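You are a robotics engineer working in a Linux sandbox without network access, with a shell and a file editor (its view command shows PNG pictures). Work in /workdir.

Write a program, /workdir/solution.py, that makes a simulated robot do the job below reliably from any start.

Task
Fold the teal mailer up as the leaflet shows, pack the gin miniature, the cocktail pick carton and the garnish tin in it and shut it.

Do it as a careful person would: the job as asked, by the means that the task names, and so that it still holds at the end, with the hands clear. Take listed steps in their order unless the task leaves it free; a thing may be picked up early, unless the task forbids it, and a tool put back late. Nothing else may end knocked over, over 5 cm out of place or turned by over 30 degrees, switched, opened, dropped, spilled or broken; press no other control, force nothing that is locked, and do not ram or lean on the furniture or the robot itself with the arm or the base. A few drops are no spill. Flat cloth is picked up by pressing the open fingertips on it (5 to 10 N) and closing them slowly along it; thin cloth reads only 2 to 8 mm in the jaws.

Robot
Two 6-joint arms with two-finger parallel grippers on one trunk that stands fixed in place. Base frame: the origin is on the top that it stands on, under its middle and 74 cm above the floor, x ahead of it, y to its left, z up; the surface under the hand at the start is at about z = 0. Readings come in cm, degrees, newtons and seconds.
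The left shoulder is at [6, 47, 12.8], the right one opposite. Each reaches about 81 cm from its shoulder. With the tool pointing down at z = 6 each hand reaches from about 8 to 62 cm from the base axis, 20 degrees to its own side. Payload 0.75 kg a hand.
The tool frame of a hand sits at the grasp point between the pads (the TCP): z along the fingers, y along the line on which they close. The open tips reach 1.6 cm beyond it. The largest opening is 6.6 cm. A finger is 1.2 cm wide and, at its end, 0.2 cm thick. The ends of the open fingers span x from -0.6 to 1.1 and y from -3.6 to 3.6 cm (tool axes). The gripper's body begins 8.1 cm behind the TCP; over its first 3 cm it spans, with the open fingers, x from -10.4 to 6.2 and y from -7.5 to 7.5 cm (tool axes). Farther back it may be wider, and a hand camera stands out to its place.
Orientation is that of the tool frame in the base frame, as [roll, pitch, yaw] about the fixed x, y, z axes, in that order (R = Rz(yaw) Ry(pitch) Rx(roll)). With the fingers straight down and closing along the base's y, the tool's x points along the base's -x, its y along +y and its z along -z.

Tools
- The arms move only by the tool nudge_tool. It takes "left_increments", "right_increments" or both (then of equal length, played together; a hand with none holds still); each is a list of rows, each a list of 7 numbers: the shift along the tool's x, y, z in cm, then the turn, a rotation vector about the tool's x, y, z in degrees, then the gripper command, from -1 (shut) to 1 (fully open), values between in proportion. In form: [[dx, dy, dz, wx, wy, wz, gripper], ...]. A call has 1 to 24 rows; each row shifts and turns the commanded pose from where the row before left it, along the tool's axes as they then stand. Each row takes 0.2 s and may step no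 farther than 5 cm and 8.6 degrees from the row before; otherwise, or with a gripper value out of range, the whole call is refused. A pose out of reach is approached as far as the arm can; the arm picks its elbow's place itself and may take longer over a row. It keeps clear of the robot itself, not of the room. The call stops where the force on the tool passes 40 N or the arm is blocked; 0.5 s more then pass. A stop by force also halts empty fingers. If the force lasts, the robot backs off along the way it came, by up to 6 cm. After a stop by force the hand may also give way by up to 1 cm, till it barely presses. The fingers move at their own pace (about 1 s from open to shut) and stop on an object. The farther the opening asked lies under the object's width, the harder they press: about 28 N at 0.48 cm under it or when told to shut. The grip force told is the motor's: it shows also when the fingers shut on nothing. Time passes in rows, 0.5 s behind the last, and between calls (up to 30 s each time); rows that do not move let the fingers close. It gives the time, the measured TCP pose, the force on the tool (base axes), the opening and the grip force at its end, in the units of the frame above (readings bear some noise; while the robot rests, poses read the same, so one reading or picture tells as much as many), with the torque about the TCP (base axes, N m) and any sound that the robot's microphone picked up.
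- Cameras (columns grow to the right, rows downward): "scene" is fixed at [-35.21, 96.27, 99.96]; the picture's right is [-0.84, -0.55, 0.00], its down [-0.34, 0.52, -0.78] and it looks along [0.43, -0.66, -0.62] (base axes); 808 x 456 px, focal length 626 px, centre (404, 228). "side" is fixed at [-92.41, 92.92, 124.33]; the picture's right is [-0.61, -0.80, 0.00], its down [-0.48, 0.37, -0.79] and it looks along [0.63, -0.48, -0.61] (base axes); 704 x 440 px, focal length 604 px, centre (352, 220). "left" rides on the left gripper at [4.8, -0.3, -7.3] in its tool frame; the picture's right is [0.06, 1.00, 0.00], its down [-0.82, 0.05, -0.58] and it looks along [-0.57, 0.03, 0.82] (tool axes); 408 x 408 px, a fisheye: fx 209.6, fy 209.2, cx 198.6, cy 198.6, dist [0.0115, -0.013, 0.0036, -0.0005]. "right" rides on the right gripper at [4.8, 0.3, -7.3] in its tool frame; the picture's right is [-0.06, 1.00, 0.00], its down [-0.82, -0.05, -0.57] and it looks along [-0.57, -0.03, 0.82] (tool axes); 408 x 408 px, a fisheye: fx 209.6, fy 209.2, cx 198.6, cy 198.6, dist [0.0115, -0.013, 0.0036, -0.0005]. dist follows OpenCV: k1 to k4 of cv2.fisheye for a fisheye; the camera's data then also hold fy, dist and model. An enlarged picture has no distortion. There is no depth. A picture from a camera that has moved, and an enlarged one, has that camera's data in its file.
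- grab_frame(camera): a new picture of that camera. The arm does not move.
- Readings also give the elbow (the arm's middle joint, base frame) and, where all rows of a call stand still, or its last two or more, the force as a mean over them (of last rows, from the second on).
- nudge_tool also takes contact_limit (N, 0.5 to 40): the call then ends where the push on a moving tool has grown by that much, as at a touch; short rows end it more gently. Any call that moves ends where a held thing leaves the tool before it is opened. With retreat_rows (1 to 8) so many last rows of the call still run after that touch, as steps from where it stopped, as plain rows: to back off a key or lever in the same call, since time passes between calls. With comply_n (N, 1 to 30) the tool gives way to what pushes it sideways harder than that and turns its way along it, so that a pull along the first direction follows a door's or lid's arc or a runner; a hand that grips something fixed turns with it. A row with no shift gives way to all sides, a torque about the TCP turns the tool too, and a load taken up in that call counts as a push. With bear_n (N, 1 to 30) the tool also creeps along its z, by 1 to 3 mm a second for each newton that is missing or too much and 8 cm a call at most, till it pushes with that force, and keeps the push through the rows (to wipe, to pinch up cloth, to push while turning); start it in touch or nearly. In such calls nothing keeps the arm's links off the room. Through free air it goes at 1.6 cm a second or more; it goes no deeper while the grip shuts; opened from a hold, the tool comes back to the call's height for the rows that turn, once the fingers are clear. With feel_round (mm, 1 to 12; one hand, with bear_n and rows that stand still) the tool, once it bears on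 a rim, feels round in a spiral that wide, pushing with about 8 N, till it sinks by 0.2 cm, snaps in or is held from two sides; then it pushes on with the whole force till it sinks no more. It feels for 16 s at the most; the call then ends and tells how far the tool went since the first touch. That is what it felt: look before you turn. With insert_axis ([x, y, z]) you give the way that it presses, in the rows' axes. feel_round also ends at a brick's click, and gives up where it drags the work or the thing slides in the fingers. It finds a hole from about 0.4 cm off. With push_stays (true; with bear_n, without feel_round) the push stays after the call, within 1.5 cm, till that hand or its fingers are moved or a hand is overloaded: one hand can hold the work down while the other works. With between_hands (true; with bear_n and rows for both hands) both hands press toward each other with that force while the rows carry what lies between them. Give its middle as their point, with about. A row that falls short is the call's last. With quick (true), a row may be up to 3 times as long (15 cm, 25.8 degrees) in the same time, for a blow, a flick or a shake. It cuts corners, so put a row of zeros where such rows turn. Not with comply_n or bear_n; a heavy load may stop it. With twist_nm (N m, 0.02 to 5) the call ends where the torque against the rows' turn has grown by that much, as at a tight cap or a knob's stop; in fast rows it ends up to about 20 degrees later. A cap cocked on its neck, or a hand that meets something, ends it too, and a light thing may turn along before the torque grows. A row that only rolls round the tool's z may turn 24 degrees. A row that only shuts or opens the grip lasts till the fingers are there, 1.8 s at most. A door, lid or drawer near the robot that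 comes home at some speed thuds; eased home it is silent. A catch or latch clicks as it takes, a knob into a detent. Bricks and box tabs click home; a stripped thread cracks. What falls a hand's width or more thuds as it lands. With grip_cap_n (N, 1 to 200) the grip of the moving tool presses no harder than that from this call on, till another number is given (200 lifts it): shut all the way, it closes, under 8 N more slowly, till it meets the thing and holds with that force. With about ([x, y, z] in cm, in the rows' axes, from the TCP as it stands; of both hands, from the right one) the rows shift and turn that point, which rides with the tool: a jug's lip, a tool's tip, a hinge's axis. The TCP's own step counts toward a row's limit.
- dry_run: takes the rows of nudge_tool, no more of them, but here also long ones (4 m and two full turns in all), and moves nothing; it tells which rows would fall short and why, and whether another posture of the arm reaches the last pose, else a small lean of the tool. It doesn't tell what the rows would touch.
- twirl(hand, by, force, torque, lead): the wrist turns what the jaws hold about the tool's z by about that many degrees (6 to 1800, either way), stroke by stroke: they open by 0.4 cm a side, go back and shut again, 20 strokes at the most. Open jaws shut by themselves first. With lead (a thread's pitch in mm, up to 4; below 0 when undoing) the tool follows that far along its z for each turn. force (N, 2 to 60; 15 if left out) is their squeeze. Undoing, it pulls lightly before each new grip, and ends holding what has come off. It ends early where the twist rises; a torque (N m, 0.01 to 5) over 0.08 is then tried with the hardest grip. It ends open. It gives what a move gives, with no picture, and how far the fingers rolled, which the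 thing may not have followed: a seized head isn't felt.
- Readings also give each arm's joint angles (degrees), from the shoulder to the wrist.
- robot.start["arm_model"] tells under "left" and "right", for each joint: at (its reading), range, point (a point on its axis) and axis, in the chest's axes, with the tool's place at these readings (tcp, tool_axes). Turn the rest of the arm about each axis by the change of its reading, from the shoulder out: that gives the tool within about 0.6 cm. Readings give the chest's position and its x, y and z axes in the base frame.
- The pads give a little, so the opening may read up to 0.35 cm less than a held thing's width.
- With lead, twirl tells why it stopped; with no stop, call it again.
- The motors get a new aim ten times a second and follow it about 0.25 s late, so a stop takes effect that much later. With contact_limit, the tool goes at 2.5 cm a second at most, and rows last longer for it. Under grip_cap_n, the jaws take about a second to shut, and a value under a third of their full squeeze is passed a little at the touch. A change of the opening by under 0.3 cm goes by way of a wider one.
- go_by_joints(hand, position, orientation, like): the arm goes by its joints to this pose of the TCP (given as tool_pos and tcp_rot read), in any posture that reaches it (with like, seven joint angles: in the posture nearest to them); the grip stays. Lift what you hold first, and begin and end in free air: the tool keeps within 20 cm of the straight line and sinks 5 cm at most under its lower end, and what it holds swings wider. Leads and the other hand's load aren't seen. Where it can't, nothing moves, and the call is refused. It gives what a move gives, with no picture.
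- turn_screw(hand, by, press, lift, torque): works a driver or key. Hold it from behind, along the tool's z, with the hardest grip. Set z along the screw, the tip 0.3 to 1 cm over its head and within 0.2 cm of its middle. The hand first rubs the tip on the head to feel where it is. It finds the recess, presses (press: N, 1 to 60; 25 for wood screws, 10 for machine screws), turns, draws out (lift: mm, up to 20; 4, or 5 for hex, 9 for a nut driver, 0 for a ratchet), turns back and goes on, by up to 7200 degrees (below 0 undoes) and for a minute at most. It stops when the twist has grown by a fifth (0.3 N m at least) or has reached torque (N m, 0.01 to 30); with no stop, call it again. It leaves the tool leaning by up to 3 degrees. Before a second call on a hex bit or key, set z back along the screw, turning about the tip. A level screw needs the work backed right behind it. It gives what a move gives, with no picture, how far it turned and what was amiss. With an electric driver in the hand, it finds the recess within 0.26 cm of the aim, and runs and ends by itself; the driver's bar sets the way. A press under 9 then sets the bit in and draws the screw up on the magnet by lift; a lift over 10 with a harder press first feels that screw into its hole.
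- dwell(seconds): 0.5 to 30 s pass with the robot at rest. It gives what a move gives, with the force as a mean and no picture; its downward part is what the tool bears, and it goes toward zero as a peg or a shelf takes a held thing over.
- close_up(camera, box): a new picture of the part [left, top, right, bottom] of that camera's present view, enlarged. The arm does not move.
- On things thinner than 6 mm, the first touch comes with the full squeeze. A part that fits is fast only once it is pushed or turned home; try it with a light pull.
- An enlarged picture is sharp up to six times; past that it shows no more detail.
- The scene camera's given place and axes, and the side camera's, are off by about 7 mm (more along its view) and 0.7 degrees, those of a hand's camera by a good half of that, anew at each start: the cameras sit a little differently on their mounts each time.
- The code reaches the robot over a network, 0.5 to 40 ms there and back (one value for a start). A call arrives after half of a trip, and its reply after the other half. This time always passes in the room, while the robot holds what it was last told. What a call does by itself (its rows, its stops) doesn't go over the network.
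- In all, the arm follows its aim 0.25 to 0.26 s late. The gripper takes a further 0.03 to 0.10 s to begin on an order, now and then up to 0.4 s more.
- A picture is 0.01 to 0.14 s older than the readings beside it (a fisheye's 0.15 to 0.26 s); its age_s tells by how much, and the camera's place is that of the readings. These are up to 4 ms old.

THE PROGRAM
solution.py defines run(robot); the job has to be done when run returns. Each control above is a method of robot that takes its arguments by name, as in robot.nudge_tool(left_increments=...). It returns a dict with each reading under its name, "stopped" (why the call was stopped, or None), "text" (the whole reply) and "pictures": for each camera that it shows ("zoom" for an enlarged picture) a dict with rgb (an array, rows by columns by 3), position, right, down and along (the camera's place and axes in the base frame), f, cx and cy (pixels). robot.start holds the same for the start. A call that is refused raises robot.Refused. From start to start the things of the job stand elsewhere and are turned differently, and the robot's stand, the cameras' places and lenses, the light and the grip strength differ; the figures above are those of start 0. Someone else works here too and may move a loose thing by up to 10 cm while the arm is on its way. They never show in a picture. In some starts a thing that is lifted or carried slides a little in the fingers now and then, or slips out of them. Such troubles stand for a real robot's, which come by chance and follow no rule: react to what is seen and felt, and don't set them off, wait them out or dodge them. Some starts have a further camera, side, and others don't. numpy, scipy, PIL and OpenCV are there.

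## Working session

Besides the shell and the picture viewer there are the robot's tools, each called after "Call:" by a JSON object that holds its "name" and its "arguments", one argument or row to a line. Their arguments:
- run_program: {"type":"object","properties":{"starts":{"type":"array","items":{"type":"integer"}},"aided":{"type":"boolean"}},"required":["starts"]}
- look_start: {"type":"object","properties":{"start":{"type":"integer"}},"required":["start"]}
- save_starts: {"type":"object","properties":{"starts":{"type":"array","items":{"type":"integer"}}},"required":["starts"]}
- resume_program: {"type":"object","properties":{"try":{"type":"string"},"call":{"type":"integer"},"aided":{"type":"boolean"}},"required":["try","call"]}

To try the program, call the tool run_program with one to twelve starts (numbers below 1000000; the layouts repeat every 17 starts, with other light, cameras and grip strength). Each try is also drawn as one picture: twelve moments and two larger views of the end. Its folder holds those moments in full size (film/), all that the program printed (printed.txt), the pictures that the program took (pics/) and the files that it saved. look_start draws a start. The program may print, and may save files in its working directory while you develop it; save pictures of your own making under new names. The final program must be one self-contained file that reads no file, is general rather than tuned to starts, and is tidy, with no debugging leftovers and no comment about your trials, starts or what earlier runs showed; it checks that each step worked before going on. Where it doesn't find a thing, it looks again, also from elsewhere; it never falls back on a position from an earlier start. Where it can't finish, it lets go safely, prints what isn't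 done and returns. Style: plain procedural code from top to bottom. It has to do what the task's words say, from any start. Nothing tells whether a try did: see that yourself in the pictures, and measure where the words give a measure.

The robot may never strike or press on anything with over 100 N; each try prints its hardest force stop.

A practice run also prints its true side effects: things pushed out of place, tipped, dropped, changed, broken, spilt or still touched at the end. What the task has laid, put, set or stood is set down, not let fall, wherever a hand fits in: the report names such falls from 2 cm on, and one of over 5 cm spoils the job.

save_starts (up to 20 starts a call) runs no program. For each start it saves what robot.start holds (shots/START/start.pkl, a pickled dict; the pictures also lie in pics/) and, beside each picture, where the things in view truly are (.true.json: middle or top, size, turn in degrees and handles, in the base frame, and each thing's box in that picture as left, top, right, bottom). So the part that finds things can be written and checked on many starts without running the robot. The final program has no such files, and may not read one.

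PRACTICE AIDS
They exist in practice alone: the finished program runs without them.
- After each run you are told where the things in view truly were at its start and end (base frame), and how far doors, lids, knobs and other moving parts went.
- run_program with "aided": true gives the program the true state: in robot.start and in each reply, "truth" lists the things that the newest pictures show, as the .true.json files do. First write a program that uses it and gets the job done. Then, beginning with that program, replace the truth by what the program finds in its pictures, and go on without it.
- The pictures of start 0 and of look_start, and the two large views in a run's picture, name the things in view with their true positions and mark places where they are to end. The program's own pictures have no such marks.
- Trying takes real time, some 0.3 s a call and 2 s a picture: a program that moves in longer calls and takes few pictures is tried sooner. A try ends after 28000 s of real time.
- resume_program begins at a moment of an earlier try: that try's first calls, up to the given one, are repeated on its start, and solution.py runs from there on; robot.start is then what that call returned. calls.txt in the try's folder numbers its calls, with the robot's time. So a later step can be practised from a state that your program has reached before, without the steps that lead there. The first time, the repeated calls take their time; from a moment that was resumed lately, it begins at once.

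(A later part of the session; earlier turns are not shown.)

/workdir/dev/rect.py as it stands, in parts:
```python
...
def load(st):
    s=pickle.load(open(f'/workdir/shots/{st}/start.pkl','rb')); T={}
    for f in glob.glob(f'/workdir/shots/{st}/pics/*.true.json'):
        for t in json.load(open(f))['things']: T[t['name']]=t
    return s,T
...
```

```bash
cd /workdir && cat src/b_cam.py
```

```text
# ---------------------------------------------------------------- cameras

def camera_pose(c):
    u, _, v = np.linalg.svd(np.stack([c["right"], c["down"], c["along"]], 1))
    return np.array(c["position"], float), u @ v


def project(c, at, P):
    """Pixels of points for the camera c standing at the pose at."""
    d = (np.asarray(P, float) - at[0]) @ at[1]
    x, y, z = d[..., 0], d[..., 1], d[..., 2]
    if "dist" in c:
        r = np.hypot(x, y) + 1e-9
        t, k = np.arctan2(r, z), c["dist"]
        s = t * (1 + k[0] * t ** 2 + k[1] * t ** 4 + k[2] * t ** 6 + k[3] * t ** 8) / r
    else:
        s = 1 / np.maximum(z, 1e-3)
    return np.stack([c["cx"] + c["f"] * x * s, c["cy"] + c.get("fy", c["f"]) * y * s], -1)


def rays(c, at, px):
    px = np.asarray(px, float)
    x, y = (px[..., 0] - c["cx"]) / c["f"], (px[..., 1] - c["cy"]) / c.get("fy", c["f"])
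    if "dist" not in c:
        return np.stack([x, y, np.ones_like(x)], -1) @ at[1].T
    r = np.hypot(x, y) + 1e-9
    t, k = r, c["dist"]
    for _ in range(6):
        t = r / (1 + k[0] * t ** 2 + k[1] * t ** 4 + k[2] * t ** 6 + k[3] * t ** 8)
    return np.stack([x / r * np.sin(t), y / r * np.sin(t), np.cos(t)], -1) @ at[1].T


def sample(image, px):
    return ndi.map_coordinates(image, [px[..., 1] - 0.5, px[..., 0] - 0.5], order=1, cval=0)


def hand_camera(h, q, offset=None, mount=None):
    offset = S.offset[h] if offset is None else offset
    mount = S.mount[h] if mount is None else mount
    p, R = fk(h, q + offset)
    return p + R @ mount[0], R @ mount[1]


def snap(camera):
    """A new picture, with the camera's corrected pose under "at"."""
    c = dict(call("grab_frame", camera=camera)["pictures"][camera])
    if camera in HANDS:
        c["hand"], c["q"] = camera, read_joints(camera)
        c["at"] = hand_camera(camera, c["q"])
    else:
        c["at"] = S.fixed.get(camera, camera_pose(c))
    return c


# ---------------------------------------------------------------- the mailer
# Mailer frame: origin under the middle of the floor panel, u to the right, v toward the lid, z up.
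# Panels are given as they lie in the flat blank; s = 1 is the right side, s = -1 the left.

HALF_CARD = 0.08


def mirrored(half):
    return half + [(-u, v) for u, v in half[::-1]]


def make_panels():
    """Name: (parent, a point on the crease, the crease's axis, outline)."""
    panels = {
        "floor": (None, (0, 0), X, mirrored([(8.55, -5.35), (8.55, 5.35)])),
        "front": ("floor", (0, -5.35), -X,
                  mirrored([(0.2, -9.65), (0.75, -9.95), (1.07, -10.7), (8.33, -10.7), (8.33, -5.35)])),
        "back": ("floor", (0, 5.35), X, mirrored([(8.33, 5.35), (8.33, 10.74)])),
        "lid": ("back", (0, 10.74), X, mirrored([(7.76, 10.74), (7.76, 21.2)])),
        "tuck": ("lid", (0, 21.2), X, mirrored([(7.3, 21.2), (7.3, 23.9), (7.2, 24.6), (6.7, 25.4), (5.9, 25.9),
                                                (5.1, 26.07)]))}
    ear = np.array([(8.33, 5.55), (12.87, 5.55), (13.27, 5.97), (13.27, 9), (10.75, 10.4), (8.33, 10.52)])
    wing = np.array([(7.7, 10.97), (8.3, 11.05), (9, 11.35), (10, 12.1), (11, 13.25), (11.7, 14.3), (12.3, 15.35),
                     (12.3, 19.1), (7.7, 20.7)])
    for s in (1, -1):
        for name, parent, crease, outline in (
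                ("front ear", "front", 8.33, ear * [1, -1]), ("back ear", "back", 8.33, ear),
                ("wing", "lid", 7.7, wing),
                ("outer", "floor", 8.58, [(8.58, -5.42), (13.98, -5.42), (13.98, 5.42), (8.58, 5.42)]),
                ("top", ("outer", s), 13.98, [(13.98, -5.15), (14.46, -5.12), (14.46, 5.12), (13.98, 5.15)]),
                ("inner", ("top", s), 14.46, [(14.46, -5.12), (19.67, -4.82), (19.67, 4.82), (14.46, 5.12)])):
            panels[name, s] = (parent, (s * crease, 0), -s * Y, np.array(outline) * [s, 1])
    return panels


def edge_samples(polygon, step=0.4):
    """Points along a polygon's sides, with the outward normals."""
    polygon = np.asarray(polygon, float)
    turn = np.sign(cv2.contourArea(polygon.astype(np.float32), oriented=True))
    P, N = [], []
    for a, b in zip(polygon, np.roll(polygon, -1, 0)):
        length = np.linalg.norm(b - a)
        n, t = int(np.ceil(length / step)), (b - a) / length
        P += [[*(a + (b - a) * (i + 0.5) / n), HALF_CARD] for i in range(n)]
        N += [[turn * t[1], -turn * t[0], 0]] * n
    return np.array(P), np.array(N)


PANELS = make_panels()
EDGES = {name: edge_samples(panel[3]) for name, panel in PANELS.items()}


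def frames(angles, box=(0, 0, 0)):
    """For each panel, the rotation and shift that take it from the flat blank to its folded place."""
    out = {None: (Rz(box[2]), A(box[0], box[1], 0))}
    for name, (parent, point, axis, _) in PANELS.items():
        (R, t), turn, point = out[parent], rv(axis * angles.get(name, 0)), A(*point, HALF_CARD)
        out[name] = (R @ turn, t + R @ (point - turn @ point))
    return out


def on_panel(name, u, v, lift=0.0, angles=None):
    """Box-frame place of a point of a panel, lift above its inner face."""
    R, t = frames(S.angle if angles is None else angles)[name]
    return R @ A(u, v, HALF_CARD + lift) + t


def silhouette(c, at, F):
    mask = np.zeros(c["rgb"].shape[:2], np.uint8)
    for name in PANELS:
        P = EDGES[name][0] @ F[name][0].T + F[name][1]
        ahead = unit_rows(P - at[0]) @ at[1][:, 2] > 0.1
        if ahead.sum() > 2:
            cv2.fillPoly(mask, [np.round(8 * (project(c, at, P[ahead]) - 0.5)).astype(np.int32)], 1, shift=3)
    return cv2.morphologyEx(mask, cv2.MORPH_CLOSE, np.ones((3, 3), np.uint8)).astype(np.float32)


def unit_rows(P):
    return P / (np.linalg.norm(P, axis=-1, keepdims=True) + 1e-9)


def teal_score(c):
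    """Above zero on the teal card, below zero on the wood, about zero on what is black or grey."""
    if "teal" not in c:
        rgb = c["rgb"].astype(np.float32)
        c["teal"] = rgb[..., 1] - rgb[..., 0]
    return c["teal"]


def find_edges(c, px, m, reach):
    """Where the card's edge against the wood lies near each pixel px, searched along its outward normal m."""
    s = np.arange(-reach - 2, reach + 2.01, 0.5)
    v = sample(teal_score(c), px[:, None] + s[None, :, None] * m[:, None])
    fits = (v[:, :-8] > 14) & (v[:, 8:] < -8)
    drop = np.where(fits, (v[:, 3:-5] - v[:, 5:-3]) * (1 - 0.3 * np.abs(s[4:-4]) / reach), -1)
    k, i = drop.argmax(1), np.arange(len(px))
    w = v[i[:, None], k[:, None] + np.arange(9)]
    inside = np.clip((w - w[:, -1:]) / (w[:, :1] - w[:, -1:] + 1e-9), 0, 1)
    return drop[i, k] > 0, px + (s[k] + (inside.sum(1) - 0.5) * 0.5)[:, None] * m


def card_edges(c, at, F, reach):
    """For each panel on the mailer's outline: its edge points, the pixels found for them, and their normals."""
    mask, found = silhouette(c, at, F), {}
    for name, (P, N) in EDGES.items():
        R, t = F[name]
        P = P + Z * HALF_CARD * np.sign((at[0] - R @ P[0] - t) @ R[:, 2])
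        W = P @ R.T + t
        px = project(c, at, W)
        along = project(c, at, W + 0.05 * np.cross(N, Z) @ R.T) - px
        m = unit_rows(along[:, ::-1] * [1, -1])
        m *= np.sign((m * (project(c, at, W + 0.05 * N @ R.T) - px)).sum(1))[:, None]
        outer = (sample(mask, px + 3.5 * m) < 0.3) & (sample(mask, px - 3 * m) > 0.7)
        if outer.any():
            good, seen = find_edges(c, px[outer], m[outer], reach)
            if good.any():
                found[name] = P[outer][good], seen[good], m[outer][good]
    return found


def edge_errors(c, at, F, found):
    if not found:
        return np.zeros(0)
    W = np.concatenate([P @ F[name][0].T + F[name][1] for name, (P, _, _) in found.items()])
    px, m = (np.concatenate([f[i] for f in found.values()]) for i in (1, 2))
    return ((project(c, at, W) - px) * m).sum(1)


def align_camera(c, box, first=24):
    """The camera pose from which the flat blank at box looks as in the picture, and the edges found."""
    at, F = c["at"], frames({}, box)
    for reach in [r for r in (24, 18, 12, 8, 5) if r <= first] + [3, 3, 1.5]:
        found = card_edges(c, at, F, reach)
        if len(edge_errors(c, at, F, found)) < 30:
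            return None

        def moved(x):
            return at[0] + x[:3], rv(x[3:]) @ at[1]

        at = moved(least_squares(lambda x: np.r_[edge_errors(c, moved(x), F, found), x[:3] * reach ** 2 / 300],
                                 np.zeros(6), loss="cauchy", f_scale=max(0.5, reach / 6)).x)
    if np.mean(np.abs(edge_errors(c, at, F, card_edges(c, at, F, 4))) < 0.9) < 0.7:
        return None
    return at, found


def fit_mailer(views, box, angle, first=12, shift=1.0, bend=8.0):
    """The place and the bent creases' angles that fit the mailer's outline in the pictures, and how many
    edge points then agree."""
    bent = [name for name in angle if angle[name]]
    spread = np.r_[shift, shift, 4 * shift, [bend] * len(bent)]

    def unpack(x):
        x = x * spread
        return box + x[:3], {name: angle[name] + d for name, d in zip(bent, x[3:])}

    def errors(x):
        F = frames(*unpack(x)[::-1])
        return np.concatenate([edge_errors(c, c["at"], F, f) for c, f in zip(views, found)])

    x = np.zeros(len(spread))
    for reach in [r for r in (24, 18, 12, 8, 5) if r <= first] + [3, 3]:
        found = [card_edges(c, c["at"], frames(*unpack(x)[::-1]), reach) for c in views]
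        scale = max(0.7, reach / 5)
        for _ in range(4):
            e = errors(x)
            J = np.stack([errors(x + d) - e for d in 1e-3 * np.eye(len(x))], 1) / 1e-3
            w = 0.3 / (scale ** 2 + e ** 2)
            x = x - np.linalg.solve(J.T @ (J * w[:, None]) + np.eye(len(x)), J.T @ (w * e) + x)
    return (*unpack(x), int((np.abs(errors(x)) < 1.2).sum()))


def locate(*cameras, **options):
    """Look at the mailer and bring S.box and S.angle up to date."""
    views = [snap(camera) for camera in cameras]
    box, angle, agree = fit_mailer(views, S.box, S.angle, **options)
    if agree >= 25:
        S.box, S.angle = box, angle
    return views


# ---------------------------------------------------------------- self-calibration

TIP_CORNERS = np.array([[0.87, -3.3, 1.6], [-0.16, -3.3, 1.6], [0.87, 3.32, 1.6], [-0.16, 3.32, 1.6]])


def fingertip_corners(views):
    """Pixels of the four corners of the open fingertips, from several pictures of one hand camera."""
    image = np.percentile([c["rgb"].max(2) for c in views], 80, axis=0)
    corners = []
    for s, x0, x1 in ((-1, 70, 190), (1, 205, 325)):
        w = ndi.zoom(image[120:225, x0:x1], 4, order=1, grid_mode=True, mode="nearest")
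        dark, bright = np.percentile(w, [8, 70])
        mask = ndi.binary_fill_holes(w < dark + 0.58 * (bright - dark)).astype(np.uint8)
        P = (max(cv2.findContours(mask, cv2.RETR_EXTERNAL, cv2.CHAIN_APPROX_NONE)[0], key=len)[:, 0] + 0.5) / 4
        P = P + [x0, 120]
        a, b = P[np.argmax(P @ [-0.6 * s, -1])], P[np.argmax(P @ [-s, 0.03])]
        from_a, from_b = np.linalg.norm(P - a, axis=1), np.linalg.norm(P - b, axis=1)
        lines = []
        for part in ((from_a > 3) & (from_a < 22) & ((P[:, 0] - a[0]) * s > 2),
                     (P[:, 1] > a[1] + 2.5) & (P[:, 1] < b[1] - 2.5) & (np.abs(P[:, 0] - b[0]) < 6),
                     (P[:, 1] > b[1] + 3) & (from_b < 22) & (np.abs(P[:, 0] - b[0]) < 12)):
            if part.sum() < 12:
                return None
            middle = P[part].mean(0)
            normal = np.linalg.svd(P[part] - middle)[2][1]
            lines.append((normal, normal @ middle))
        for i in (0, 1):
            corners.append(np.linalg.lstsq(np.array([lines[i][0], lines[i + 1][0]]),
                                           A(lines[i][1], lines[i + 1][1]), rcond=None)[0])
    return np.array(corners)


def calibrate(views):
    """Fit the joints' offsets, the hand cameras' mounts and the blank's place to pictures of the flat blank."""
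    tips = {h: fingertip_corners([c for c in views if c["hand"] == h]) for h in HANDS}

    def unpack(x):
        offset = {h: x[12 * i:12 * i + 6] for i, h in enumerate(HANDS)}
        mount = {h: (S.given_mount[h][0] + x[12 * i + 6:12 * i + 9], rv(x[12 * i + 9:12 * i + 12]) @ S.given_mount[h][1])
                 for i, h in enumerate(HANDS)}
        return offset, mount, S.box + x[24:]

    def errors(x):
        offset, mount, box = unpack(x)
        F = frames({}, box)
        out = [edge_errors(c, hand_camera(c["hand"], c["q"], offset[c["hand"]], mount[c["hand"]]), F, c["found"])
               for c in views]
        for h in HANDS:
            if tips[h] is not None:
                lens = next(c for c in views if c["hand"] == h)
                out.append(4 * (project(lens, mount[h], TIP_CORNERS) - tips[h]).ravel())
        return np.concatenate(out)

    spread = np.r_[np.tile([0.7, 0.7, 0.7, 3, 3, 3, 0.5, 0.5, 0.5, 0.3, 0.3, 0.3], 2), 5, 5, 10]
    x = least_squares(lambda x: np.r_[errors(x), x / spread], np.zeros(27), loss="soft_l1", f_scale=3).x
    x = least_squares(lambda x: np.r_[errors(x), x / spread], x, loss="cauchy", f_scale=1).x
    error = np.median(np.abs(errors(x)))
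    S.offset, S.mount, S.box = unpack(x)
    return error
```

```bash
cd /workdir && cat src/c_move.py src/dbg.py dev/mk.py dev/mock.py dev/cal0.py
```

```text
# ---------------------------------------------------------------- moving
# A waypoint is (place of the TCP, orientation, opening in cm, force that the tool is to exert).

JOINT_STIFFNESS = A(200, 230, 260, 110, 300, 100)
OPEN = 6.6
NO_FORCE = np.zeros(3)


def call(name, **arguments):
    reply = getattr(S.robot, name)(**arguments)
    S.r = {**S.r, **reply}
    return reply


def begin(robot):
    S.robot, S.r, S.fixed, S.angle = robot, dict(robot.start), {}, {}
    S.offset = {h: np.zeros(6) for h in HANDS}
    S.sent = {h: read_pose(h) for h in HANDS}
    S.aim = {h: (*read_pose(h), OPEN, NO_FORCE) for h in HANDS}
    S.bias = {h: np.zeros(6) for h in HANDS}
    S.given_mount = {}
    for h in HANDS:
        (p, R), at = read_pose(h), camera_pose(robot.start["pictures"][h])
        S.given_mount[h] = (R.T @ (at[0] - p), R.T @ at[1])
    S.mount = dict(S.given_mount)


def joint_lag(h, q):
    """How far each joint stays behind its command for its friction, degrees."""
    return A(0.15, 0.42, 0.45, 0.16, 0.23, 0.18) + A(0, 0.105, 0, 0, 0.1, 0) * np.abs(weight_torque(h, q))


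def joint_give(h, q, force):
    """How far the command must lead each joint for the fingertips to exert a force, degrees."""
    P, axes, p, R = chain(h, q)
    return np.degrees(np.cross(axes, (p + R @ TIP - P) / 100) @ force / JOINT_STIFFNESS)


def line(a, b, step=3.0, turn=7.0, rows=1):
    """Waypoints from a to b."""
    w, d = vec(a[1].T @ b[1]), b[0] - a[0]
    n = int(max(rows, np.ceil(np.linalg.norm(d) / step - 1e-6), np.ceil(np.linalg.norm(w) / turn - 1e-6)))
    return [(a[0] + d * t, a[1] @ rv(w * t), *(u + (v - u) * t for u, v in zip(a[2:], b[2:])))
            for t in np.arange(1, n + 1) / n]


def route(start, stops, step=3.0, turn=7.0, rows=1):
    """Waypoints from start through the stops."""
    return [w for a, b in zip([start] + stops, stops) for w in line(a, b, step, turn, rows)]


def commands(h, waypoints):
    """The poses to send so that the true tool follows the waypoints despite offsets and friction."""
    q = read_joints(h)
    sent = ik(h, *S.sent[h], q)
    lead = np.zeros(6) if sent is None else sent - q - S.bias[h] - joint_give(h, q, S.aim[h][3])
    out = []
    for p, R, gap, force in waypoints:
        want = ik(h, p, R, q + S.offset[h])
        if want is None:
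            raise GiveUp("a pose is out of the %s arm's reach" % h)
        want = want - S.offset[h]
        lag = joint_lag(h, want)
        moves = np.abs(want - q) > 0.06
        lead = np.where(moves, np.sign(want - q) * lag, np.clip(lead, -0.7 * lag, 0.7 * lag))
        q = np.where(moves, want, q)
        out.append((*fk(h, q + lead + S.bias[h] + joint_give(h, q, force)), gap))
    return out


def play(paths, **options):
    """Run waypoints for one hand or both together. Returns why it was stopped, or None."""
    n = max(len(p) for p in paths.values())
    paths = {h: p + [p[-1]] * (n - len(p)) for h, p in paths.items()}
    while n:
        wanted = {h: commands(h, p[:24]) for h, p in paths.items()}
        rows, last, done = {h: [] for h in paths}, {h: (*S.sent[h], S.aim[h][2]) for h in paths}, 0
        for i in range(min(n, 24)):
            k = max(len(line(last[h], wanted[h][i], 4.9, 8.5)) for h in paths)
            if done and len(rows[next(iter(rows))]) + k > 24:
                break
            for h in paths:
                for b in line(last[h], wanted[h][i], 4.9, 8.5, k):
                    a = last[h]
                    rows[h].append([*map(float, a[1].T @ (b[0] - a[0])), *map(float, vec(a[1].T @ b[1])),
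                                    float(np.clip(2 * b[2] / OPEN - 1, -1, 1))])
                    last[h] = b
            done += 1
        reply = call("nudge_tool", **{h + "_increments": rows[h] for h in paths}, **options)
        for h in paths:
            S.sent[h], S.aim[h] = last[h][:2], paths[h][done - 1]
        if reply["stopped"]:
            for h in paths:
                S.sent[h], S.aim[h] = read_pose(h), (*pose(h), S.aim[h][2], NO_FORCE)
            return reply["stopped"]
        for h in paths:
            if not S.aim[h][3].any():
                q = read_joints(h) + S.offset[h]
                short = ik(h, *S.aim[h][:2], q) - q
                S.bias[h] = np.clip(S.bias[h] + 0.5 * np.clip(short, -0.6, 0.6), -1.2, 1.2)
        paths, n = {h: p[done:] for h, p in paths.items()}, n - done
    return None


def go(h, *stops, step=3.0, turn=7.0, rows=1, **options):
    return play({h: route(S.aim[h], list(stops), step, turn, rows)}, **options)


def shifted(w, d, gap=None):
    """The waypoint w moved by d (base frame), exerting no force."""
    return w[0] + d, w[1], w[2] if gap is None else gap, NO_FORCE


def grip(h, gap, **options):
    return play({h: [(*S.aim[h][:2], gap, S.aim[h][3])] * 2}, **options)


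def settle(*hands, within=0.12, tries=2):
    """Take out what is left of the difference between the hands and their aims."""
    for _ in range(tries):
        off = [h for h in hands if np.linalg.norm(pose(h)[0] - S.aim[h][0]) > within]
        if off:
            play({h: [S.aim[h]] for h in off})


def swing_route(h, w, start=None):
    """Waypoints to w along a straight line in joint angles, the wrist staying bent the way it is."""
    start = start or S.aim[h]
    flip = int(read_joints(h)[4] < 0)
    a, b = ik(h, *start[:2], flip=flip), ik(h, *w[:2], flip=flip)
    if a is None or b is None:
        raise GiveUp("a pose is out of the %s arm's reach" % h)
    fine = [fk(h, a + (b - a) * s) for s in np.linspace(0, 1, 21)]
    n = max(max(np.linalg.norm(u[0] - v[0]) / 3.6, np.linalg.norm(vec(u[1].T @ v[1])) / 7) for u, v in zip(fine, fine[1:]))
    n = int(np.ceil(max(1, 20 * n, np.abs(b - a).max() / 9)))
    return [(*fk(h, a + (b - a) * i / n), w[2], NO_FORCE) for i in range(1, n + 1)]


def jump(h, w, flip):
    """Go to w by the joints, which lets the wrist bend over to the other side."""
    if w[2] != S.aim[h][2]:
        grip(h, w[2])
    q, m = ik(h, *w[:2], flip=flip) - S.offset[h], -SIDE[h]
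    p, R = fk(h, q)
    call("go_by_joints", hand=h, position=p.tolist(),
         orientation=Rotation.from_matrix(R).as_euler("xyz", degrees=True).tolist(),
         like=A(m * q[0], q[1], 0, q[2], m * q[3], q[4], m * q[5]).tolist())
    sag = A(0, 0.2, 0.08, 0, 0, 0) * np.abs(weight_torque(h, q))
    S.sent[h], S.aim[h], S.bias[h] = fk(h, q + sag), w, np.zeros(6)


def travel(h, w, flip=0):
    """Go to w through free air."""
    if int(read_joints(h)[4] < 0) != flip:
        jump(h, w, flip)
    else:
        play({h: swing_route(h, w)})


def ease(h, waypoints, flip=0):
    """How far, in degrees, a path keeps from the arm's limits and from the stretched wrist."""
    worst, before = 99, None
    for p, R, *_ in waypoints:
        q = ik(h, p, R, flip=flip)
        if q is None or before is not None and np.abs(q - before).max() > 120:
            return -99
        worst, before = min(worst, margin(q), 1.5 * (abs(q[4]) - 6), q[2] - 22), q
    return worst


def choose(h, make, options, flips=(0,), enough=18):
    """The first of the options, and the wrist's side, whose path make(option) is easy enough, else the easiest."""
    best = (-99, None, None)
    for flip in flips:
        for option in options:
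            score = ease(h, make(option), flip)
            if score >= enough:
                return option, flip
            if score > best[0]:
                best = (score, option, flip)
    if best[0] < 3:
        raise GiveUp("the %s arm finds no posture for the next move" % h)
    return best[1:]


def at_box(u, v, z):
    return A(*S.box[:2], 0) + Rz(S.box[2]) @ A(u, v, z)


def in_box(p):
    return Rz(S.box[2]).T @ (p - A(*S.box[:2], 0))


def hand_on(s):
    """The hand on the mailer's right (1) or left (-1) side."""
    return "left" if s * sin(S.box[2]) > 0 else "right"


def toward(s, azimuth=0):
    """The level box-frame direction from side s to the middle, turned toward the lid by azimuth."""
    return A(-s * cos(azimuth), sin(azimuth), 0)


def lean(d, e, sx=1):
    """Box-frame orientation: fingers toward the level direction d, e degrees below the level,
    finger -sx below finger sx."""
    z, x = d * cos(e) - Z * sin(e), -sx * np.cross(Z, d)
    return np.stack([x, np.cross(z, x), z], 1)


def astride(d, e):
    """Box-frame orientation: fingers toward the level direction d, e degrees below the level, side by side."""
    return tool(d * cos(e) - Z * sin(e), np.cross(Z, d))


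def tip_at(p, R, gap=0.0, finger=0, force=NO_FORCE):
    """The waypoint that has a fingertip (finger -1 or 1, or 0 for the middle) at p; all in the box frame."""
    M = Rz(S.box[2])
    return at_box(*p) - M @ R @ (TIP + Y * finger * gap / 2), M @ R, gap, M @ np.asarray(force, float)


# ---------------- dev helpers
import pickle, time
np.set_printoptions(precision=2, suppress=True, linewidth=200)
SHORT={'front wall':'F','back wall':'B','lid':'L','tuck flap':'T'}
for _a in('left','right'):
    for _b,_c in(('front ear','fe'),('back ear','be'),('outer wall','o'),('wall top','t'),('inner wall','i'),('lid wing','w')): SHORT[_a+' '+_b]=_a[0]+_c
_call=call
STATES={}; SEEN=set()
def state(): return pickle.dumps({k:v for k,v in vars(S).items() if not k.startswith('__') and k not in('robot','r','views')})
LOG=[]
def call(name,**k):
    if getattr(S,'n',0): LOG.append((S.n,{h:(ik(h,*S.sent[h],read_joints(h)),read_joints(h),A(*S.r[h+'_ft_force'],*S.r[h+'_moment'])) for h in HANDS}))
    STATES[getattr(S,'n',0)]=state()
    r=_call(name,**k); S.n=getattr(S,'n',0)+1
    if r.get('stopped'): print('  STOP',S.n,r['stopped'][:200])
    x=[l for l in r.get('text','').split('\n') if l.strip() and not l.startswith(('clock','left_','right_','chest ','left joints','right joints')) and l!=r.get('stopped')]
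    if x and name not in('grab_frame','close_up') and not (len(x)==1 and x[0] in SEEN): print('  ',S.n,' / '.join(x)[:420])
    SEEN.update(l for l in x if 'sound' not in l)
    return r
def truth(): return {t['name'].replace('teal mailer ',''):t for t in S.r.get('truth',[]) or []}
def tbox():
    t=truth()['teal mailer']; return A(*t['centre'][:2],t['yaw'])
def angles(all=False):
    T=truth()
    s=' '.join(f'{SHORT[n]}={T[n]["now"]:.0f}' for n in SHORT if n in T and (all or abs(T[n]['now'])>0.6))
    m=T.get('teal mailer')
    return s+(f' M{m["centre"]}y{m["yaw"]:.0f}t{m["tilt"]}' if m else '')
def show(tag,hs=()):
    s=f'{tag} #{S.n} t={S.r["clock"]:.0f}'
    for h in hs:
        p,R=pose(h); s+=f' |{h[0]} {in_box(p+R@TIP)} e{Rz(S.box[2]).T@(p-S.aim[h][0])} F{np.round(Rz(S.box[2]).T@S.r[h+"_ft_force"]).astype(int)} g{S.r[h+"_finger_gap"]:.1f}'
    print(s,angles())
def zoom(cam,P,half):
    c=S.lens[cam]; x,y=project(c,camera_pose(c),P); s=c['f']*half/np.linalg.norm(P-c['position'])
    hh,w=c['shape'][:2]
    return call('close_up',camera=cam,box=[max(0,int(x-s)),max(0,int(y-s)),min(w,int(x+s)),min(hh,int(y+s))])
def dump():
    STATES[S.n]=state(); pickle.dump(STATES,open('states.pkl','wb')); pickle.dump(LOG,open('log.pkl','wb'))
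def dev_begin(robot):
    begin(robot); S.n=0
    S.lens={k:{**{a:b for a,b in c.items() if a!='rgb'},'shape':c['rgb'].shape} for k,c in robot.start['pictures'].items()}
def dev_resume(robot,blob):
    import base64,zlib
    for k,v in pickle.loads(zlib.decompress(base64.b64decode(blob))).items(): setattr(S,k,v)
    S.robot=robot; S.r=dict(robot.start)
def run(robot):
    try:
        if BLOB: dev_resume(robot,BLOB)
        else: dev_begin(robot)
        main()
    except Exception:
        import traceback; print(traceback.format_exc()[-900:])
    dump()
#!/usr/bin/env python3
import sys,glob,pickle,base64,zlib,py_compile
src=''.join(open(f).read() for f in sorted(glob.glob('/workdir/src/?_*.py')))+open('/workdir/src/dbg.py').read()
open('/workdir/dev/L.py','w').write(src)
blob=None
if len(sys.argv)>2:
    St=pickle.load(open(f'/workdir/runs/{sys.argv[2]}/states.pkl','rb')); n=int(sys.argv[3]) if len(sys.argv)>3 else max(St)
    blob=base64.b64encode(zlib.compress(St[n])).decode(); print('resume at',n)
open('/workdir/solution.py','w').write(src+f'BLOB={blob!r}\n'+open(sys.argv[1]).read())
py_compile.compile('/workdir/solution.py',doraise=True)
#!/usr/bin/env python3
"""kinematic-only check of solution.py: reach, joint limits, row limits"""
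import sys,pickle,json,glob,runpy,os,numpy as np
from scipy.spatial.transform import Rotation as Rot
G=runpy.run_path('/workdir/solution.py'); G=G['run'].__globals__
st=int(sys.argv[1]); s=pickle.load(open(f'/workdir/shots/{st}/start.pkl','rb'))
T={}
for f in glob.glob(f'/workdir/shots/{st}/pics/*.true.json'):
    for t in json.load(open(f))['things']: T[t['name']]=t
s['truth']=list(T.values())
class Mock:
    class Refused(Exception): pass
    def __init__(m):
        m.start=s; m.t=0; m.n=0; m.p={}; m.q={}; m.g={h:1 for h in G['HANDS']}; m.worst={}
        sent=None
        if G.get('BLOB'):
            import base64,zlib; d=pickle.loads(zlib.decompress(base64.b64decode(G['BLOB']))); sent=d['sent']; m.n=d['n']
        for h in G['HANDS']:
            m.p[h]=sent[h] if sent else (np.array(s[h+'_tool_pos']),Rot.from_euler('xyz',s[h+'_tcp_rot'],degrees=True).as_matrix()); m.q[h]=G['ik'](h,*m.p[h])
        m.start={**s,**m.reply(),'pictures':s['pictures']}
    def reply(m):
        r={'stopped':None,'text':'','clock':m.t,'truth':s['truth'],'pictures':{}}
        for h in m.p:
            q=m.q[h];k=-G['SIDE'][h]
            r.update({h+'_tool_pos':list(m.p[h][0]),h+'_tcp_rot':list(Rot.from_matrix(m.p[h][1]).as_euler('xyz',degrees=True)),h+'_joint angles':[k*q[0],q[1],0,q[2],k*q[3],q[4],k*q[5]],h+'_ft_force':[0,0,0],h+'_moment':[0,0,0],h+'_finger_gap':3.3*(m.g[h]+1),h+'_grasp_force':0})
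        return r
    def nudge_tool(m,**k):
        m.n+=1; n=0; bad={}
        for h in m.p:
            rows=k.get(h+'_increments') or []; n=max(n,len(rows)); assert len(rows)<=24
            for r in rows:
                assert np.linalg.norm(r[:3])<=5 and np.linalg.norm(r[3:6])<=8.6 and abs(r[6])<=1,r
                p,R=m.p[h]; m.p[h]=(p+R@r[:3],R@G['rv'](np.array(r[3:6]))); q=G['ik'](h,*m.p[h],m.q[h]); m.g[h]=r[6]
                if q is None: bad[h]='REACH'; continue
                if G['margin'](q)<3 or abs(q[4])<10 or np.abs(q-m.q[h]).max()>25: bad[h]=('LIMIT/SING',q.round())
                m.q[h]=q
        if bad: print('   !!',m.n,bad)
        m.t+=.5+.2*n; return m.reply()
    def go_by_joints(m,hand,position,orientation,like):
        m.n+=1; m.t+=3; h=hand; k=-G['SIDE'][h]; m.p[h]=(np.array(position),Rot.from_euler('xyz',orientation,degrees=True).as_matrix())
        m.q[h]=G['ik'](h,*m.p[h],np.array([k*like[0],like[1],like[3],k*like[4],like[5],k*like[6]]))
        if G['margin'](m.q[h])<3: print('   !! jump',m.n,m.q[h].round())
        return m.reply()
    def dwell(m,seconds): m.n+=1; m.t+=seconds; return m.reply()
    def grab_frame(m,camera): m.n+=1; r=m.reply(); r['pictures']={camera:s['pictures'][camera]}; return r
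    def close_up(m,camera,box): m.n+=1; return {'stopped':None,'text':'','pictures':{'zoom':s['pictures']['scene']}}
G['calibrate']=lambda v:0; G['align_camera']=lambda *a,**k:None; G['MOCK']=True
if len(sys.argv)<3: G['show']=lambda *a,**k:None
os.makedirs('/tmp/mock',exist_ok=True); os.chdir('/tmp/mock'); m=Mock(); G['run'](m); print('mock ok t=',round(m.t),'calls',m.n)
def cal_views():
    views=[]
    play({h:swing_route(h,A(30,35*SIDE[h],22),DOWN) for h in HANDS})
    for h in HANDS:
        p=at_box(0,2,13); d=unit((p-shoulder(h))*[1,1,0]); t=np.cross(Z,d)
        for dr,tilt,az,roll in((-6,0,0,0),(-8,35,90,70),(-2,35,0,30),(-8,35,270,-70),(-12,25,180,-20)):
            R=rv((t*cos(az)+d*sin(az))*-tilt)@tool(-Z,Rz(roll)@t)
            swing(h,p+d*dr,R); go(h)
            c=snap(h); f=align_camera(c,S.box)
            if f: c['found']=f[1]; views.append(c)
            print(h[0],None if not f else len(f[1][0]),end='; ')
        swing(h,A(30,35*SIDE[h],22),DOWN)
    t=time.time(); print(calibrate(views),S.offset,S.box,[S.mount[h][0] for h in HANDS],time.time()-t)
```

View /workdir/pics/leaf.png

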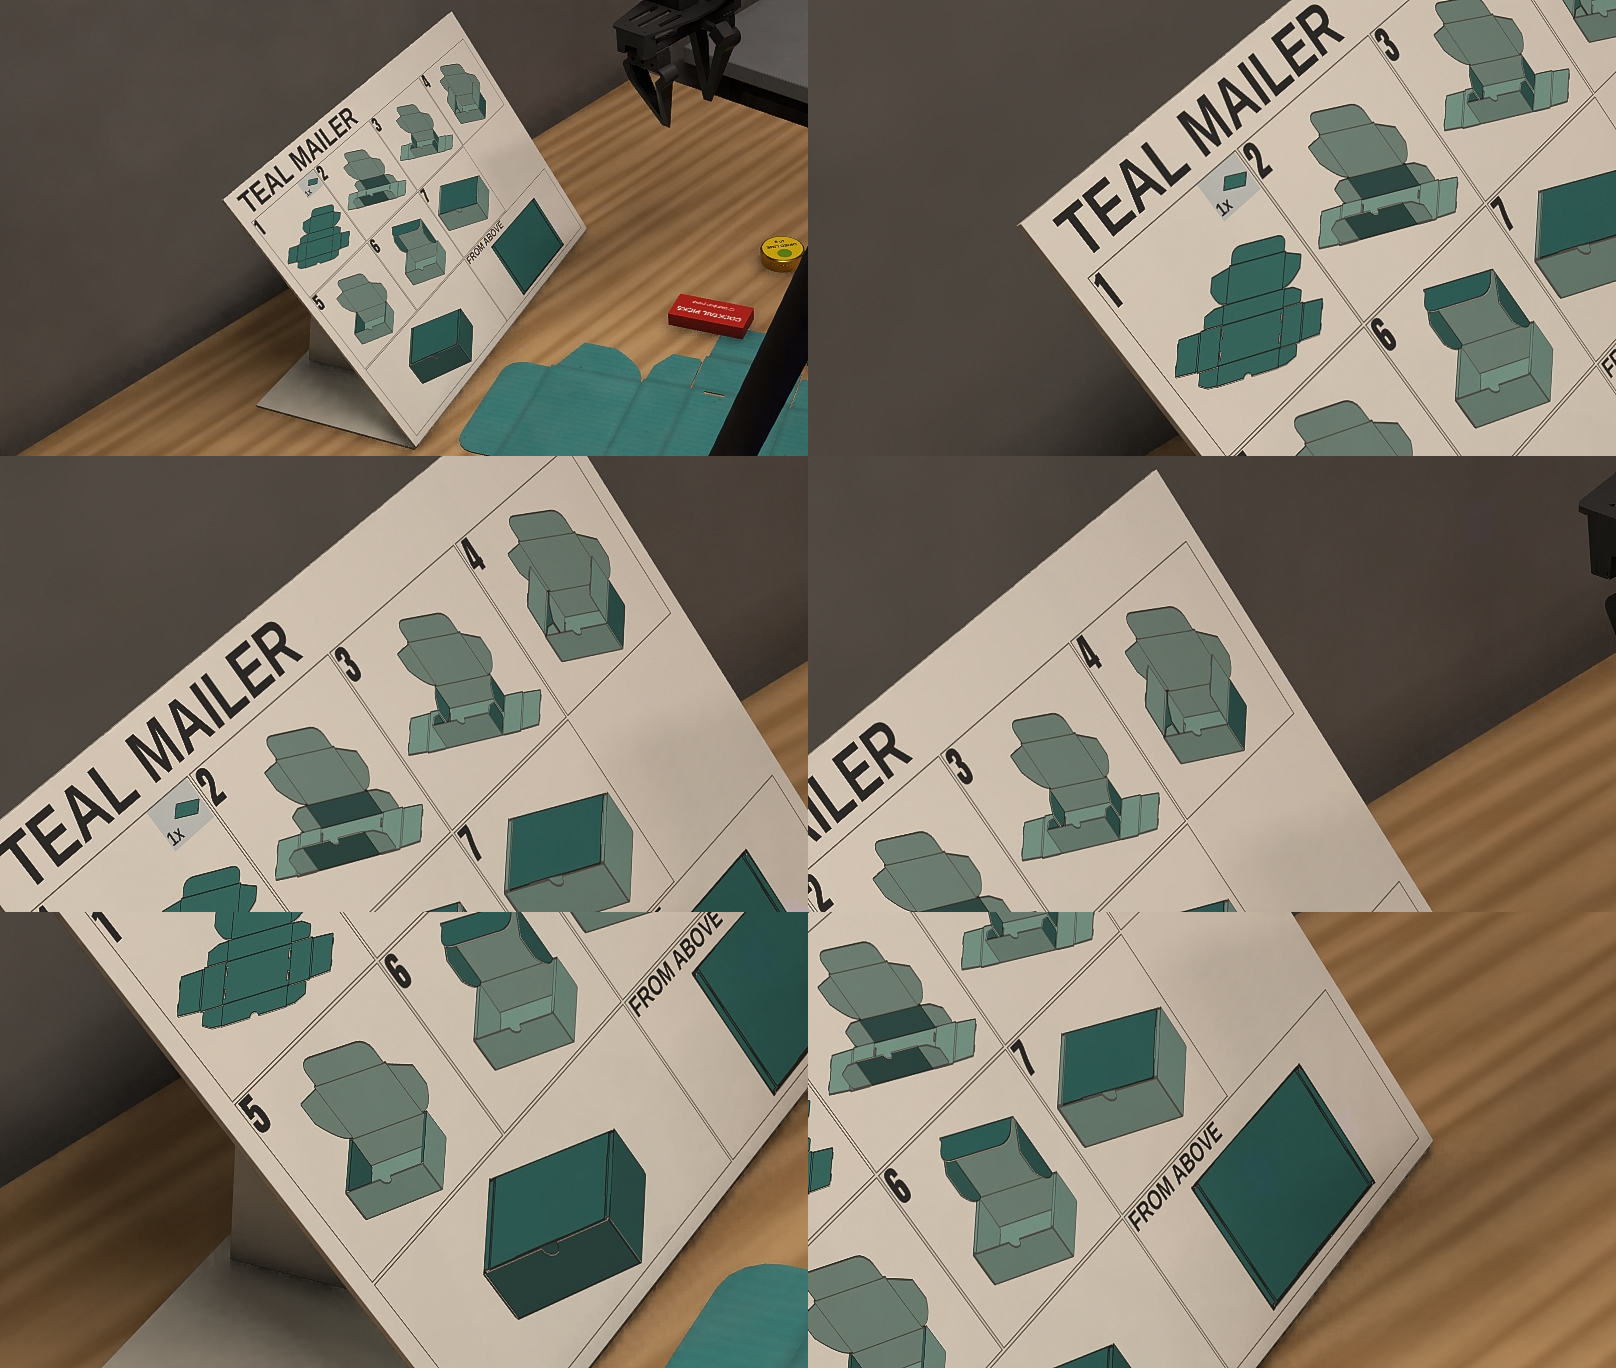

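View /workdir/start0/pics/000_scene.png

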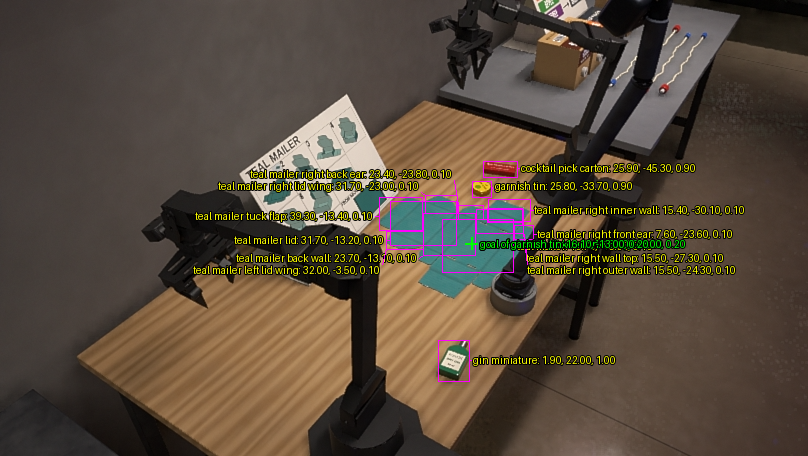

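```bash
cd /workdir && cat dev/e10.py dev/e9.py dev/e12.py dev/last.sh dev/mont.py dev/rect.py; ls shots/4/pics; python3 -c "
import json
d=json.load(open('shots/4/pics/000_scene.true.json'))
for t in d['things']: print({k:v for k,v in t.items() if k not in ('box',)})
" 2>&1 | cut -c1-330
```

```text
def Rx(a): return rv(X*a)
def lid_frame(b,l):
    """origin on the lid hinge, and orientation, for back wall angle b and lid crease l"""
    return A(0,5.35+5.39*cos(b),0.08+5.39*sin(b)),Rx(b+l)
def main():
    S.bias={h:np.zeros(6) for h in HANDS}
    call('grab_frame',camera='scene')
    b0=tbox()
    Rl=astride((-1,0),45)
    swing('left',*tip_at((6,-1.5,4),Rl)); go('left',*tip_at((6,-1.5,.7),Rl)); settle('left')
    go('left',*tip_at((6,-1.5,-.8),Rl),press=True); show('l',['left'])
    h='right'; S.box=S.box+(tbox()-b0)*[1,1,0]
    R=lean((1,0),45,-1); f=-1 if R[2,1]>0 else 1
    V=17.2
    def T(u,z,gap=6.6): return tip_at((u,V,z),R,gap,f)
    def arc(a,r): return T(-7.7-r*cos(a),0.05+r*sin(a))
    jump(h,*T(-12.9,8),1); q0=read_joints(h); qs=ik(h,*S.sent[h],q0); print('meas',q0-qs)
    Q=[]
    for sg in(1,-1):
        a=fk(h,qs+sg*3); rows=[]
        for b,c in(((*S.sent[h],1),(*a,1)),((*a,1),(*S.sent[h],1))):
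            for w in line(b,c): rows.append([*(b[1].T@(w[0]-b[0])),*vec(b[1].T@w[1]),1]); b=w
        call('nudge_tool',right_increments=[list(map(float,r)) for r in rows]); Q.append(read_joints(h)-qs)
    print('cmd',np.mean(Q,0))
    go(h,*T(-12.9,2)); go(h,*T(-12.9,.6)); settle(h)
    go(h,*T(-12.9,-.15),press=True)
    go(h,*T(-11.9,-.15),press=True,step=.2); show('in',[h])
    play({h:[arc(b,4.2) for b in np.linspace(0,40,17)]},(h,)); show('up',[h])
    call('grab_frame',camera=h)
    p=A(-7.7-2*cos(45),V,2*sin(45)+.1)
    go(h,*tip_at(p,R,6.6,f),step=.5); show('under',[h])
    play({h:[tip_at(p,R,g,f) for g in np.linspace(6.6,0,14)]}); go(h); show('shut',[h])
    def G(b,l,w):
        o,M=lid_frame(b,l); W=rv(Y*w)
        return tip_at(o+M@(A(-7.7,V-10.74,0)+W@A(-2,0,0)),M@W@rv(Y*-45)@R)
    for a,b in(((0,0,45),(30,0,40)),((30,0,40),(60,0,20)),((60,0,20),(90,0,0)),((90,0,0),(120,-30,0)),((120,-30,0),(155,-55,0))):
        play({h:[G(*k) for k in np.linspace(a,b,11)]}); show(str(b),[h]); call('grab_frame',camera='scene')
    call('grab_frame',camera=h)
    call('dwell',seconds=5); show('held',[h])
    play({h:[G(*k) for k in np.linspace((155,-55,0),(90,-20,0),11)]}); show('back',[h])
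    go(h,g=0); go(h); show('open',[h]); go(h,S.aim[h][0]-S.aim[h][1][:,2]*6); show('out',[h]); call('grab_frame',camera='scene');call('grab_frame',camera=h)
def main():
    S.bias={h:np.zeros(6) for h in HANDS}
    call('grab_frame',camera='scene')
    b0=tbox()
    Rl=astride((-1,0),60)
    swing('left',*tip_at((0,7.5,4),Rl)); go('left',*tip_at((0,7.5,.7),Rl)); settle('left')
    go('left',*tip_at((0,7.5,-.9),Rl),press=True); show('l',['left'])
    h='right'; S.box=S.box+(tbox()-b0)*[1,1,0]
    R=lean((1,0),45,1); f=-1 if R[2,1]>0 else 1
    def T(u,z): return tip_at((u,7.6,z),R,6.6,f)
    def arc(a,r): return T(-8.33-r*cos(a),0.05+r*sin(a))
    def an(): return truth()['left back ear']['now']
    swing(h,*T(-13.9,2)); go(h,*T(-13.9,.6)); settle(h)
    go(h,*T(-13.9,-.15),press=True)
    go(h,*T(-12.85,-.15),press=True,step=.2); show('in',[h])
    play({h:[arc(b,4.5) for b in np.linspace(0,35,15)]},(h,)); print(an())
    play({h:[arc(b,4.5) for b in np.linspace(35,0,8)]+[T(-13.5,.1),T(-14.5,.1)]},(h,)); print('rel',an())
    for top,wait in((50,0),(70,0),(90,0),(90,10),(120,0),(150,0),(170,0),(170,5)):
        play({h:[T(-12.5,.1)]+[arc(b,4.0) for b in np.linspace(1,top,int(top/8)+2)]},(h,)); a=an()
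        if wait: call('dwell',seconds=wait)
        play({h:[arc(b,4.0) for b in np.linspace(top,5,int(top/10)+2)]+[T(-13.5,.2),T(-14.5,.2)]},(h,)); b=an()
        call('dwell',seconds=3); print(top,wait,a,b,an(),angles())
    call('dwell',seconds=30); print(an())
    call('grab_frame',camera='right')
def main():
    S.bias={h:np.zeros(6) for h in HANDS}; S.angle={}
    h='right'
    def raw(qa,qb):
        b,c=(*fk(h,qa),-1),(*fk(h,qb),-1); rows=[]
        for w in line(b,c): rows.append([*(b[1].T@(w[0]-b[0])),*vec(b[1].T@w[1]),-1]); b=w
        call('nudge_tool',right_increments=[list(map(float,r)) for r in rows]); S.sent[h]=c[:2]
    R=astride((1,0),65)
    for pos in ((0,0),(-12,2)):
        swing(h,*tip_at((*pos,3),R))
        q=ik(h,*S.sent[h]); Q=[]
        for sg in(1,-1):
            raw(q,q+sg*1.5); raw(q+sg*1.5,q); Q.append(read_joints(h)-q)
        print('rows',np.mean(Q,0),Q[0])
        go(h,*tip_at((*pos,.6),R))
        for d in((0,0,-.2),(0,0,-.6),(0,0,-1),(.3,0,-1),(-.3,0,-1),(0,.3,-1),(0,-.3,-1)): go(h,*tip_at(A(*pos,0)+d,R),press=True)
        go(h,*tip_at((*pos,8),R))
    for p,R in(((-12,5,12),lean((1,0),60,1)),((-3,-5,12),astride((1,0),70)),((-15,0,15),astride((1,1),75))):
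        jump(h,*tip_at(p,R)); q=ik(h,*S.sent[h]); print('meas',read_joints(h)-q); call('dwell',seconds=.5); Q=[]
        for sg in(1,-1):
            raw(q,q+sg*2); raw(q+sg*2,q); Q.append(read_joints(h)-q)
        print('cmd',np.mean(Q,0))
#!/bin/bash
# last.sh cols scale n [pattern]
cd /workdir; d=$(ls -d runs/* | tail -1); python3 dev/mont.py $1 $2 $(ls $d/pics/*${4}.png | tail -$3); echo $d
import sys,glob
from PIL import Image, ImageDraw
def mont(fs,out,cols=2,scale=1.0,crop=None):
    ims=[Image.open(f).convert('RGB') for f in fs]
    if crop: ims=[im.crop(crop) for im in ims]
    ims=[im.resize((int(im.width*scale),int(im.height*scale)),Image.LANCZOS) for im in ims]
    w=max(i.width for i in ims);h=max(i.height for i in ims)
    W=Image.new('RGB',(w*cols,h*((len(ims)+cols-1)//cols)))
    for j,im in enumerate(ims):
        ImageDraw.Draw(im).text((3,3),fs[j].split('/')[-1][:-4],fill=(255,255,0))
        W.paste(im,((j%cols)*w,(j//cols)*h))
    W.save(out)
if __name__=='__main__':
    mont(sys.argv[3:],'/workdir/pics/m.png',int(sys.argv[1]),float(sys.argv[2]))
import sys; sys.path.insert(0,'/workdir/dev')
from L import *
import json,glob
from PIL import Image
def load(st):
    s=pickle.load(open(f'/workdir/shots/{st}/start.pkl','rb')); T={}
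    for f in glob.glob(f'/workdir/shots/{st}/pics/*.true.json'):
        for t in json.load(open(f))['things']: T[t['name']]=t
    return s,T
if __name__=='__main__':
  ims=[]
  for st in range(17):
    s,T=load(st); m=T['teal mailer']; S.box=A(*m['centre'][:2],m['yaw'])
    c=s['pictures']['scene']; k=3.2
    U,V=np.meshgrid(np.arange(-55,55,1/k),np.arange(50,-32,-1/k))
    P=A(*S.box[:2],0)+np.stack([U,V,0*U],-1)@Rz(S.box[2]).T
    px=project(c,camera_pose(c),P).astype(np.float32)-.5
    im=cv2.remap(c['rgb'],px[...,0],px[...,1],cv2.INTER_LINEAR)
    def pp(p): return (int((p[0]+55)*k),int((50-p[1])*k))
    cv2.polylines(im,[np.array([pp(p) for p in OUTLINE])],True,(255,255,0))
    cv2.circle(im,pp(in_box(A(0,0,0))),int(4*k),(255,0,0))
    for h in HANDS: cv2.circle(im,pp(in_box(shoulder(h))),int(11*k),(255,0,255))
    cv2.putText(im,str(st),(5,20),0,.7,(255,255,255),2)
    ims.append(im)
  ims+= [ims[0]*0]*3
  Image.fromarray(np.vstack([np.hstack(ims[i*4:i*4+4]) for i in range(5)])).save('/workdir/pics/m.png')
000_left.json
000_left.png
000_left.true.json
000_right.json
000_right.png
000_right.true.json
000_scene.json
000_scene.png
000_scene.true.json
000_side.json
000_side.png
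000_side.true.json
{'name': 'teal mailer', 'centre': [31.5, 5.6, 0.1], 'size': [17.1, 10.7, 0.2], 'yaw': 90.0, 'tilt': 0, 'foot_top_z': [0.0, 0.2]}
{'name': 'gin miniature', 'centre': [30.1, -28.4, 1.0], 'size': [4.6, 9.1, 2.0], 'yaw': 151.0, 'tilt': 0, 'foot_top_z': [0.0, 2.0]}
{'name': 'teal mailer inside', 'top': [31.1, 5.6, 0.2], 'size': [13.2, 8.1], 'yaw': 90.0}
{'name': 'cocktail pick carton', 'centre': [35.3, 27.5, 1.0], 'size': [9.0, 4.0, 1.7], 'yaw': -45.0, 'tilt': 2, 'foot_top_z': [0.0, 2.0]}
{'name': 'garnish tin', 'centre': [7.7, 33.7, 0.9], 'size': [5.4, 5.4, 1.8], 'yaw': -108.0, 'tilt': 0, 'foot_top_z': [0.0, 1.8]}
{'name': 'teal mailer left outer wall', 'centre': [31.5, -5.7, 0.1], 'moves': 'turns', 'axis': [-1.0, 0.01, 0.0], 'pivot': [31.5, -3.0, 0.1], 'now': -0.0, 'shut_open': [90.0, 0.0]}
{'name': 'teal mailer left back ear', 'centre': [23.6, -5.0, 0.1], 'handles': [[23.9, -6.8, 0.1]], 'moves': 'turns', 'axis': [-1.0, 0.01, 0.0], 'pivot': [23.4, -2.7, 0.1], 'now': 0.0, 'shut_open': [90.0, 0.0]}
{'name': 'teal mailer left wall top', 'centre': [31.4, -8.6, 0.1], 'moves': 'turns', 'axis': [-1.0, 0.01, 0.0], 'pivot': [31.4, -8.4, 0.1], 'now': 0.0, 'shut_open': [90.0, 0.0]}
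{'name': 'teal mailer back wall', 'centre': [23.5, 5.7, 0.1], 'moves': 'turns', 'axis': [0.01, 1.0, 0.0], 'pivot': [26.2, 5.6, 0.1], 'now': -0.0, 'shut_open': [90.0, 0.0]}
{'name': 'teal mailer left inner wall', 'centre': [31.4, -11.5, 0.1], 'handles': [[31.4, -13.4, 0.1]], 'moves': 'turns', 'axis': [-1.0, 0.01, 0.0], 'pivot': [31.4, -8.9, 0.1], 'now': 0.0, 'shut_open': [90.0, 0.0]}
{'name': 'teal mailer left front ear', 'centre': [39.3, -5.1, 0.1], 'handles': [[38.9, -7.0, 0.1]], 'moves': 'turns', 'axis': [-1.0, 0.01, 0.0], 'pivot': [39.6, -2.8, 0.1], 'now': -0.0, 'shut_open': [90.0, 0.0]}
{'name': 'teal mailer front wall', 'centre': [39.6, 5.5, 0.1], 'moves': 'turns', 'axis': [-0.01, -1.0, 0.0], 'pivot': [36.9, 5.5, 0.1], 'now': 0.0, 'shut_open': [90.0, 0.0]}
{'name': 'teal mailer left lid wing', 'centre': [15.3, -4.0, 0.1], 'handles': [[14.2, -5.8, 0.1]], 'moves': 'turns', 'axis': [-1.0, 0.01, 0.0], 'pivot': [15.6, -2.0, 0.1], 'now': 0.0, 'shut_open': [90.0, 0.0]}
{'name': 'teal mailer lid', 'centre': [15.6, 5.7, 0.1], 'moves': 'turns', 'axis': [0.01, 1.0, 0.0], 'pivot': [20.8, 5.7, 0.1], 'now': -0.0, 'shut_open': [90.0, 0.0]}
{'name': 'teal mailer right inner wall', 'centre': [31.7, 22.7, 0.1], 'handles': [[31.7, 24.6, 0.1]], 'moves': 'turns', 'axis': [1.0, -0.01, 0.0], 'pivot': [31.7, 20.0, 0.1], 'now': -0.0, 'shut_open': [90.0, 0.0]}
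{'name': 'teal mailer right back ear', 'centre': [23.7, 16.3, 0.1], 'handles': [[24.2, 18.1, 0.1]], 'moves': 'turns', 'axis': [1.0, -0.01, 0.0], 'pivot': [23.5, 14.0, 0.1], 'now': 0.0, 'shut_open': [90.0, 0.0]}
```

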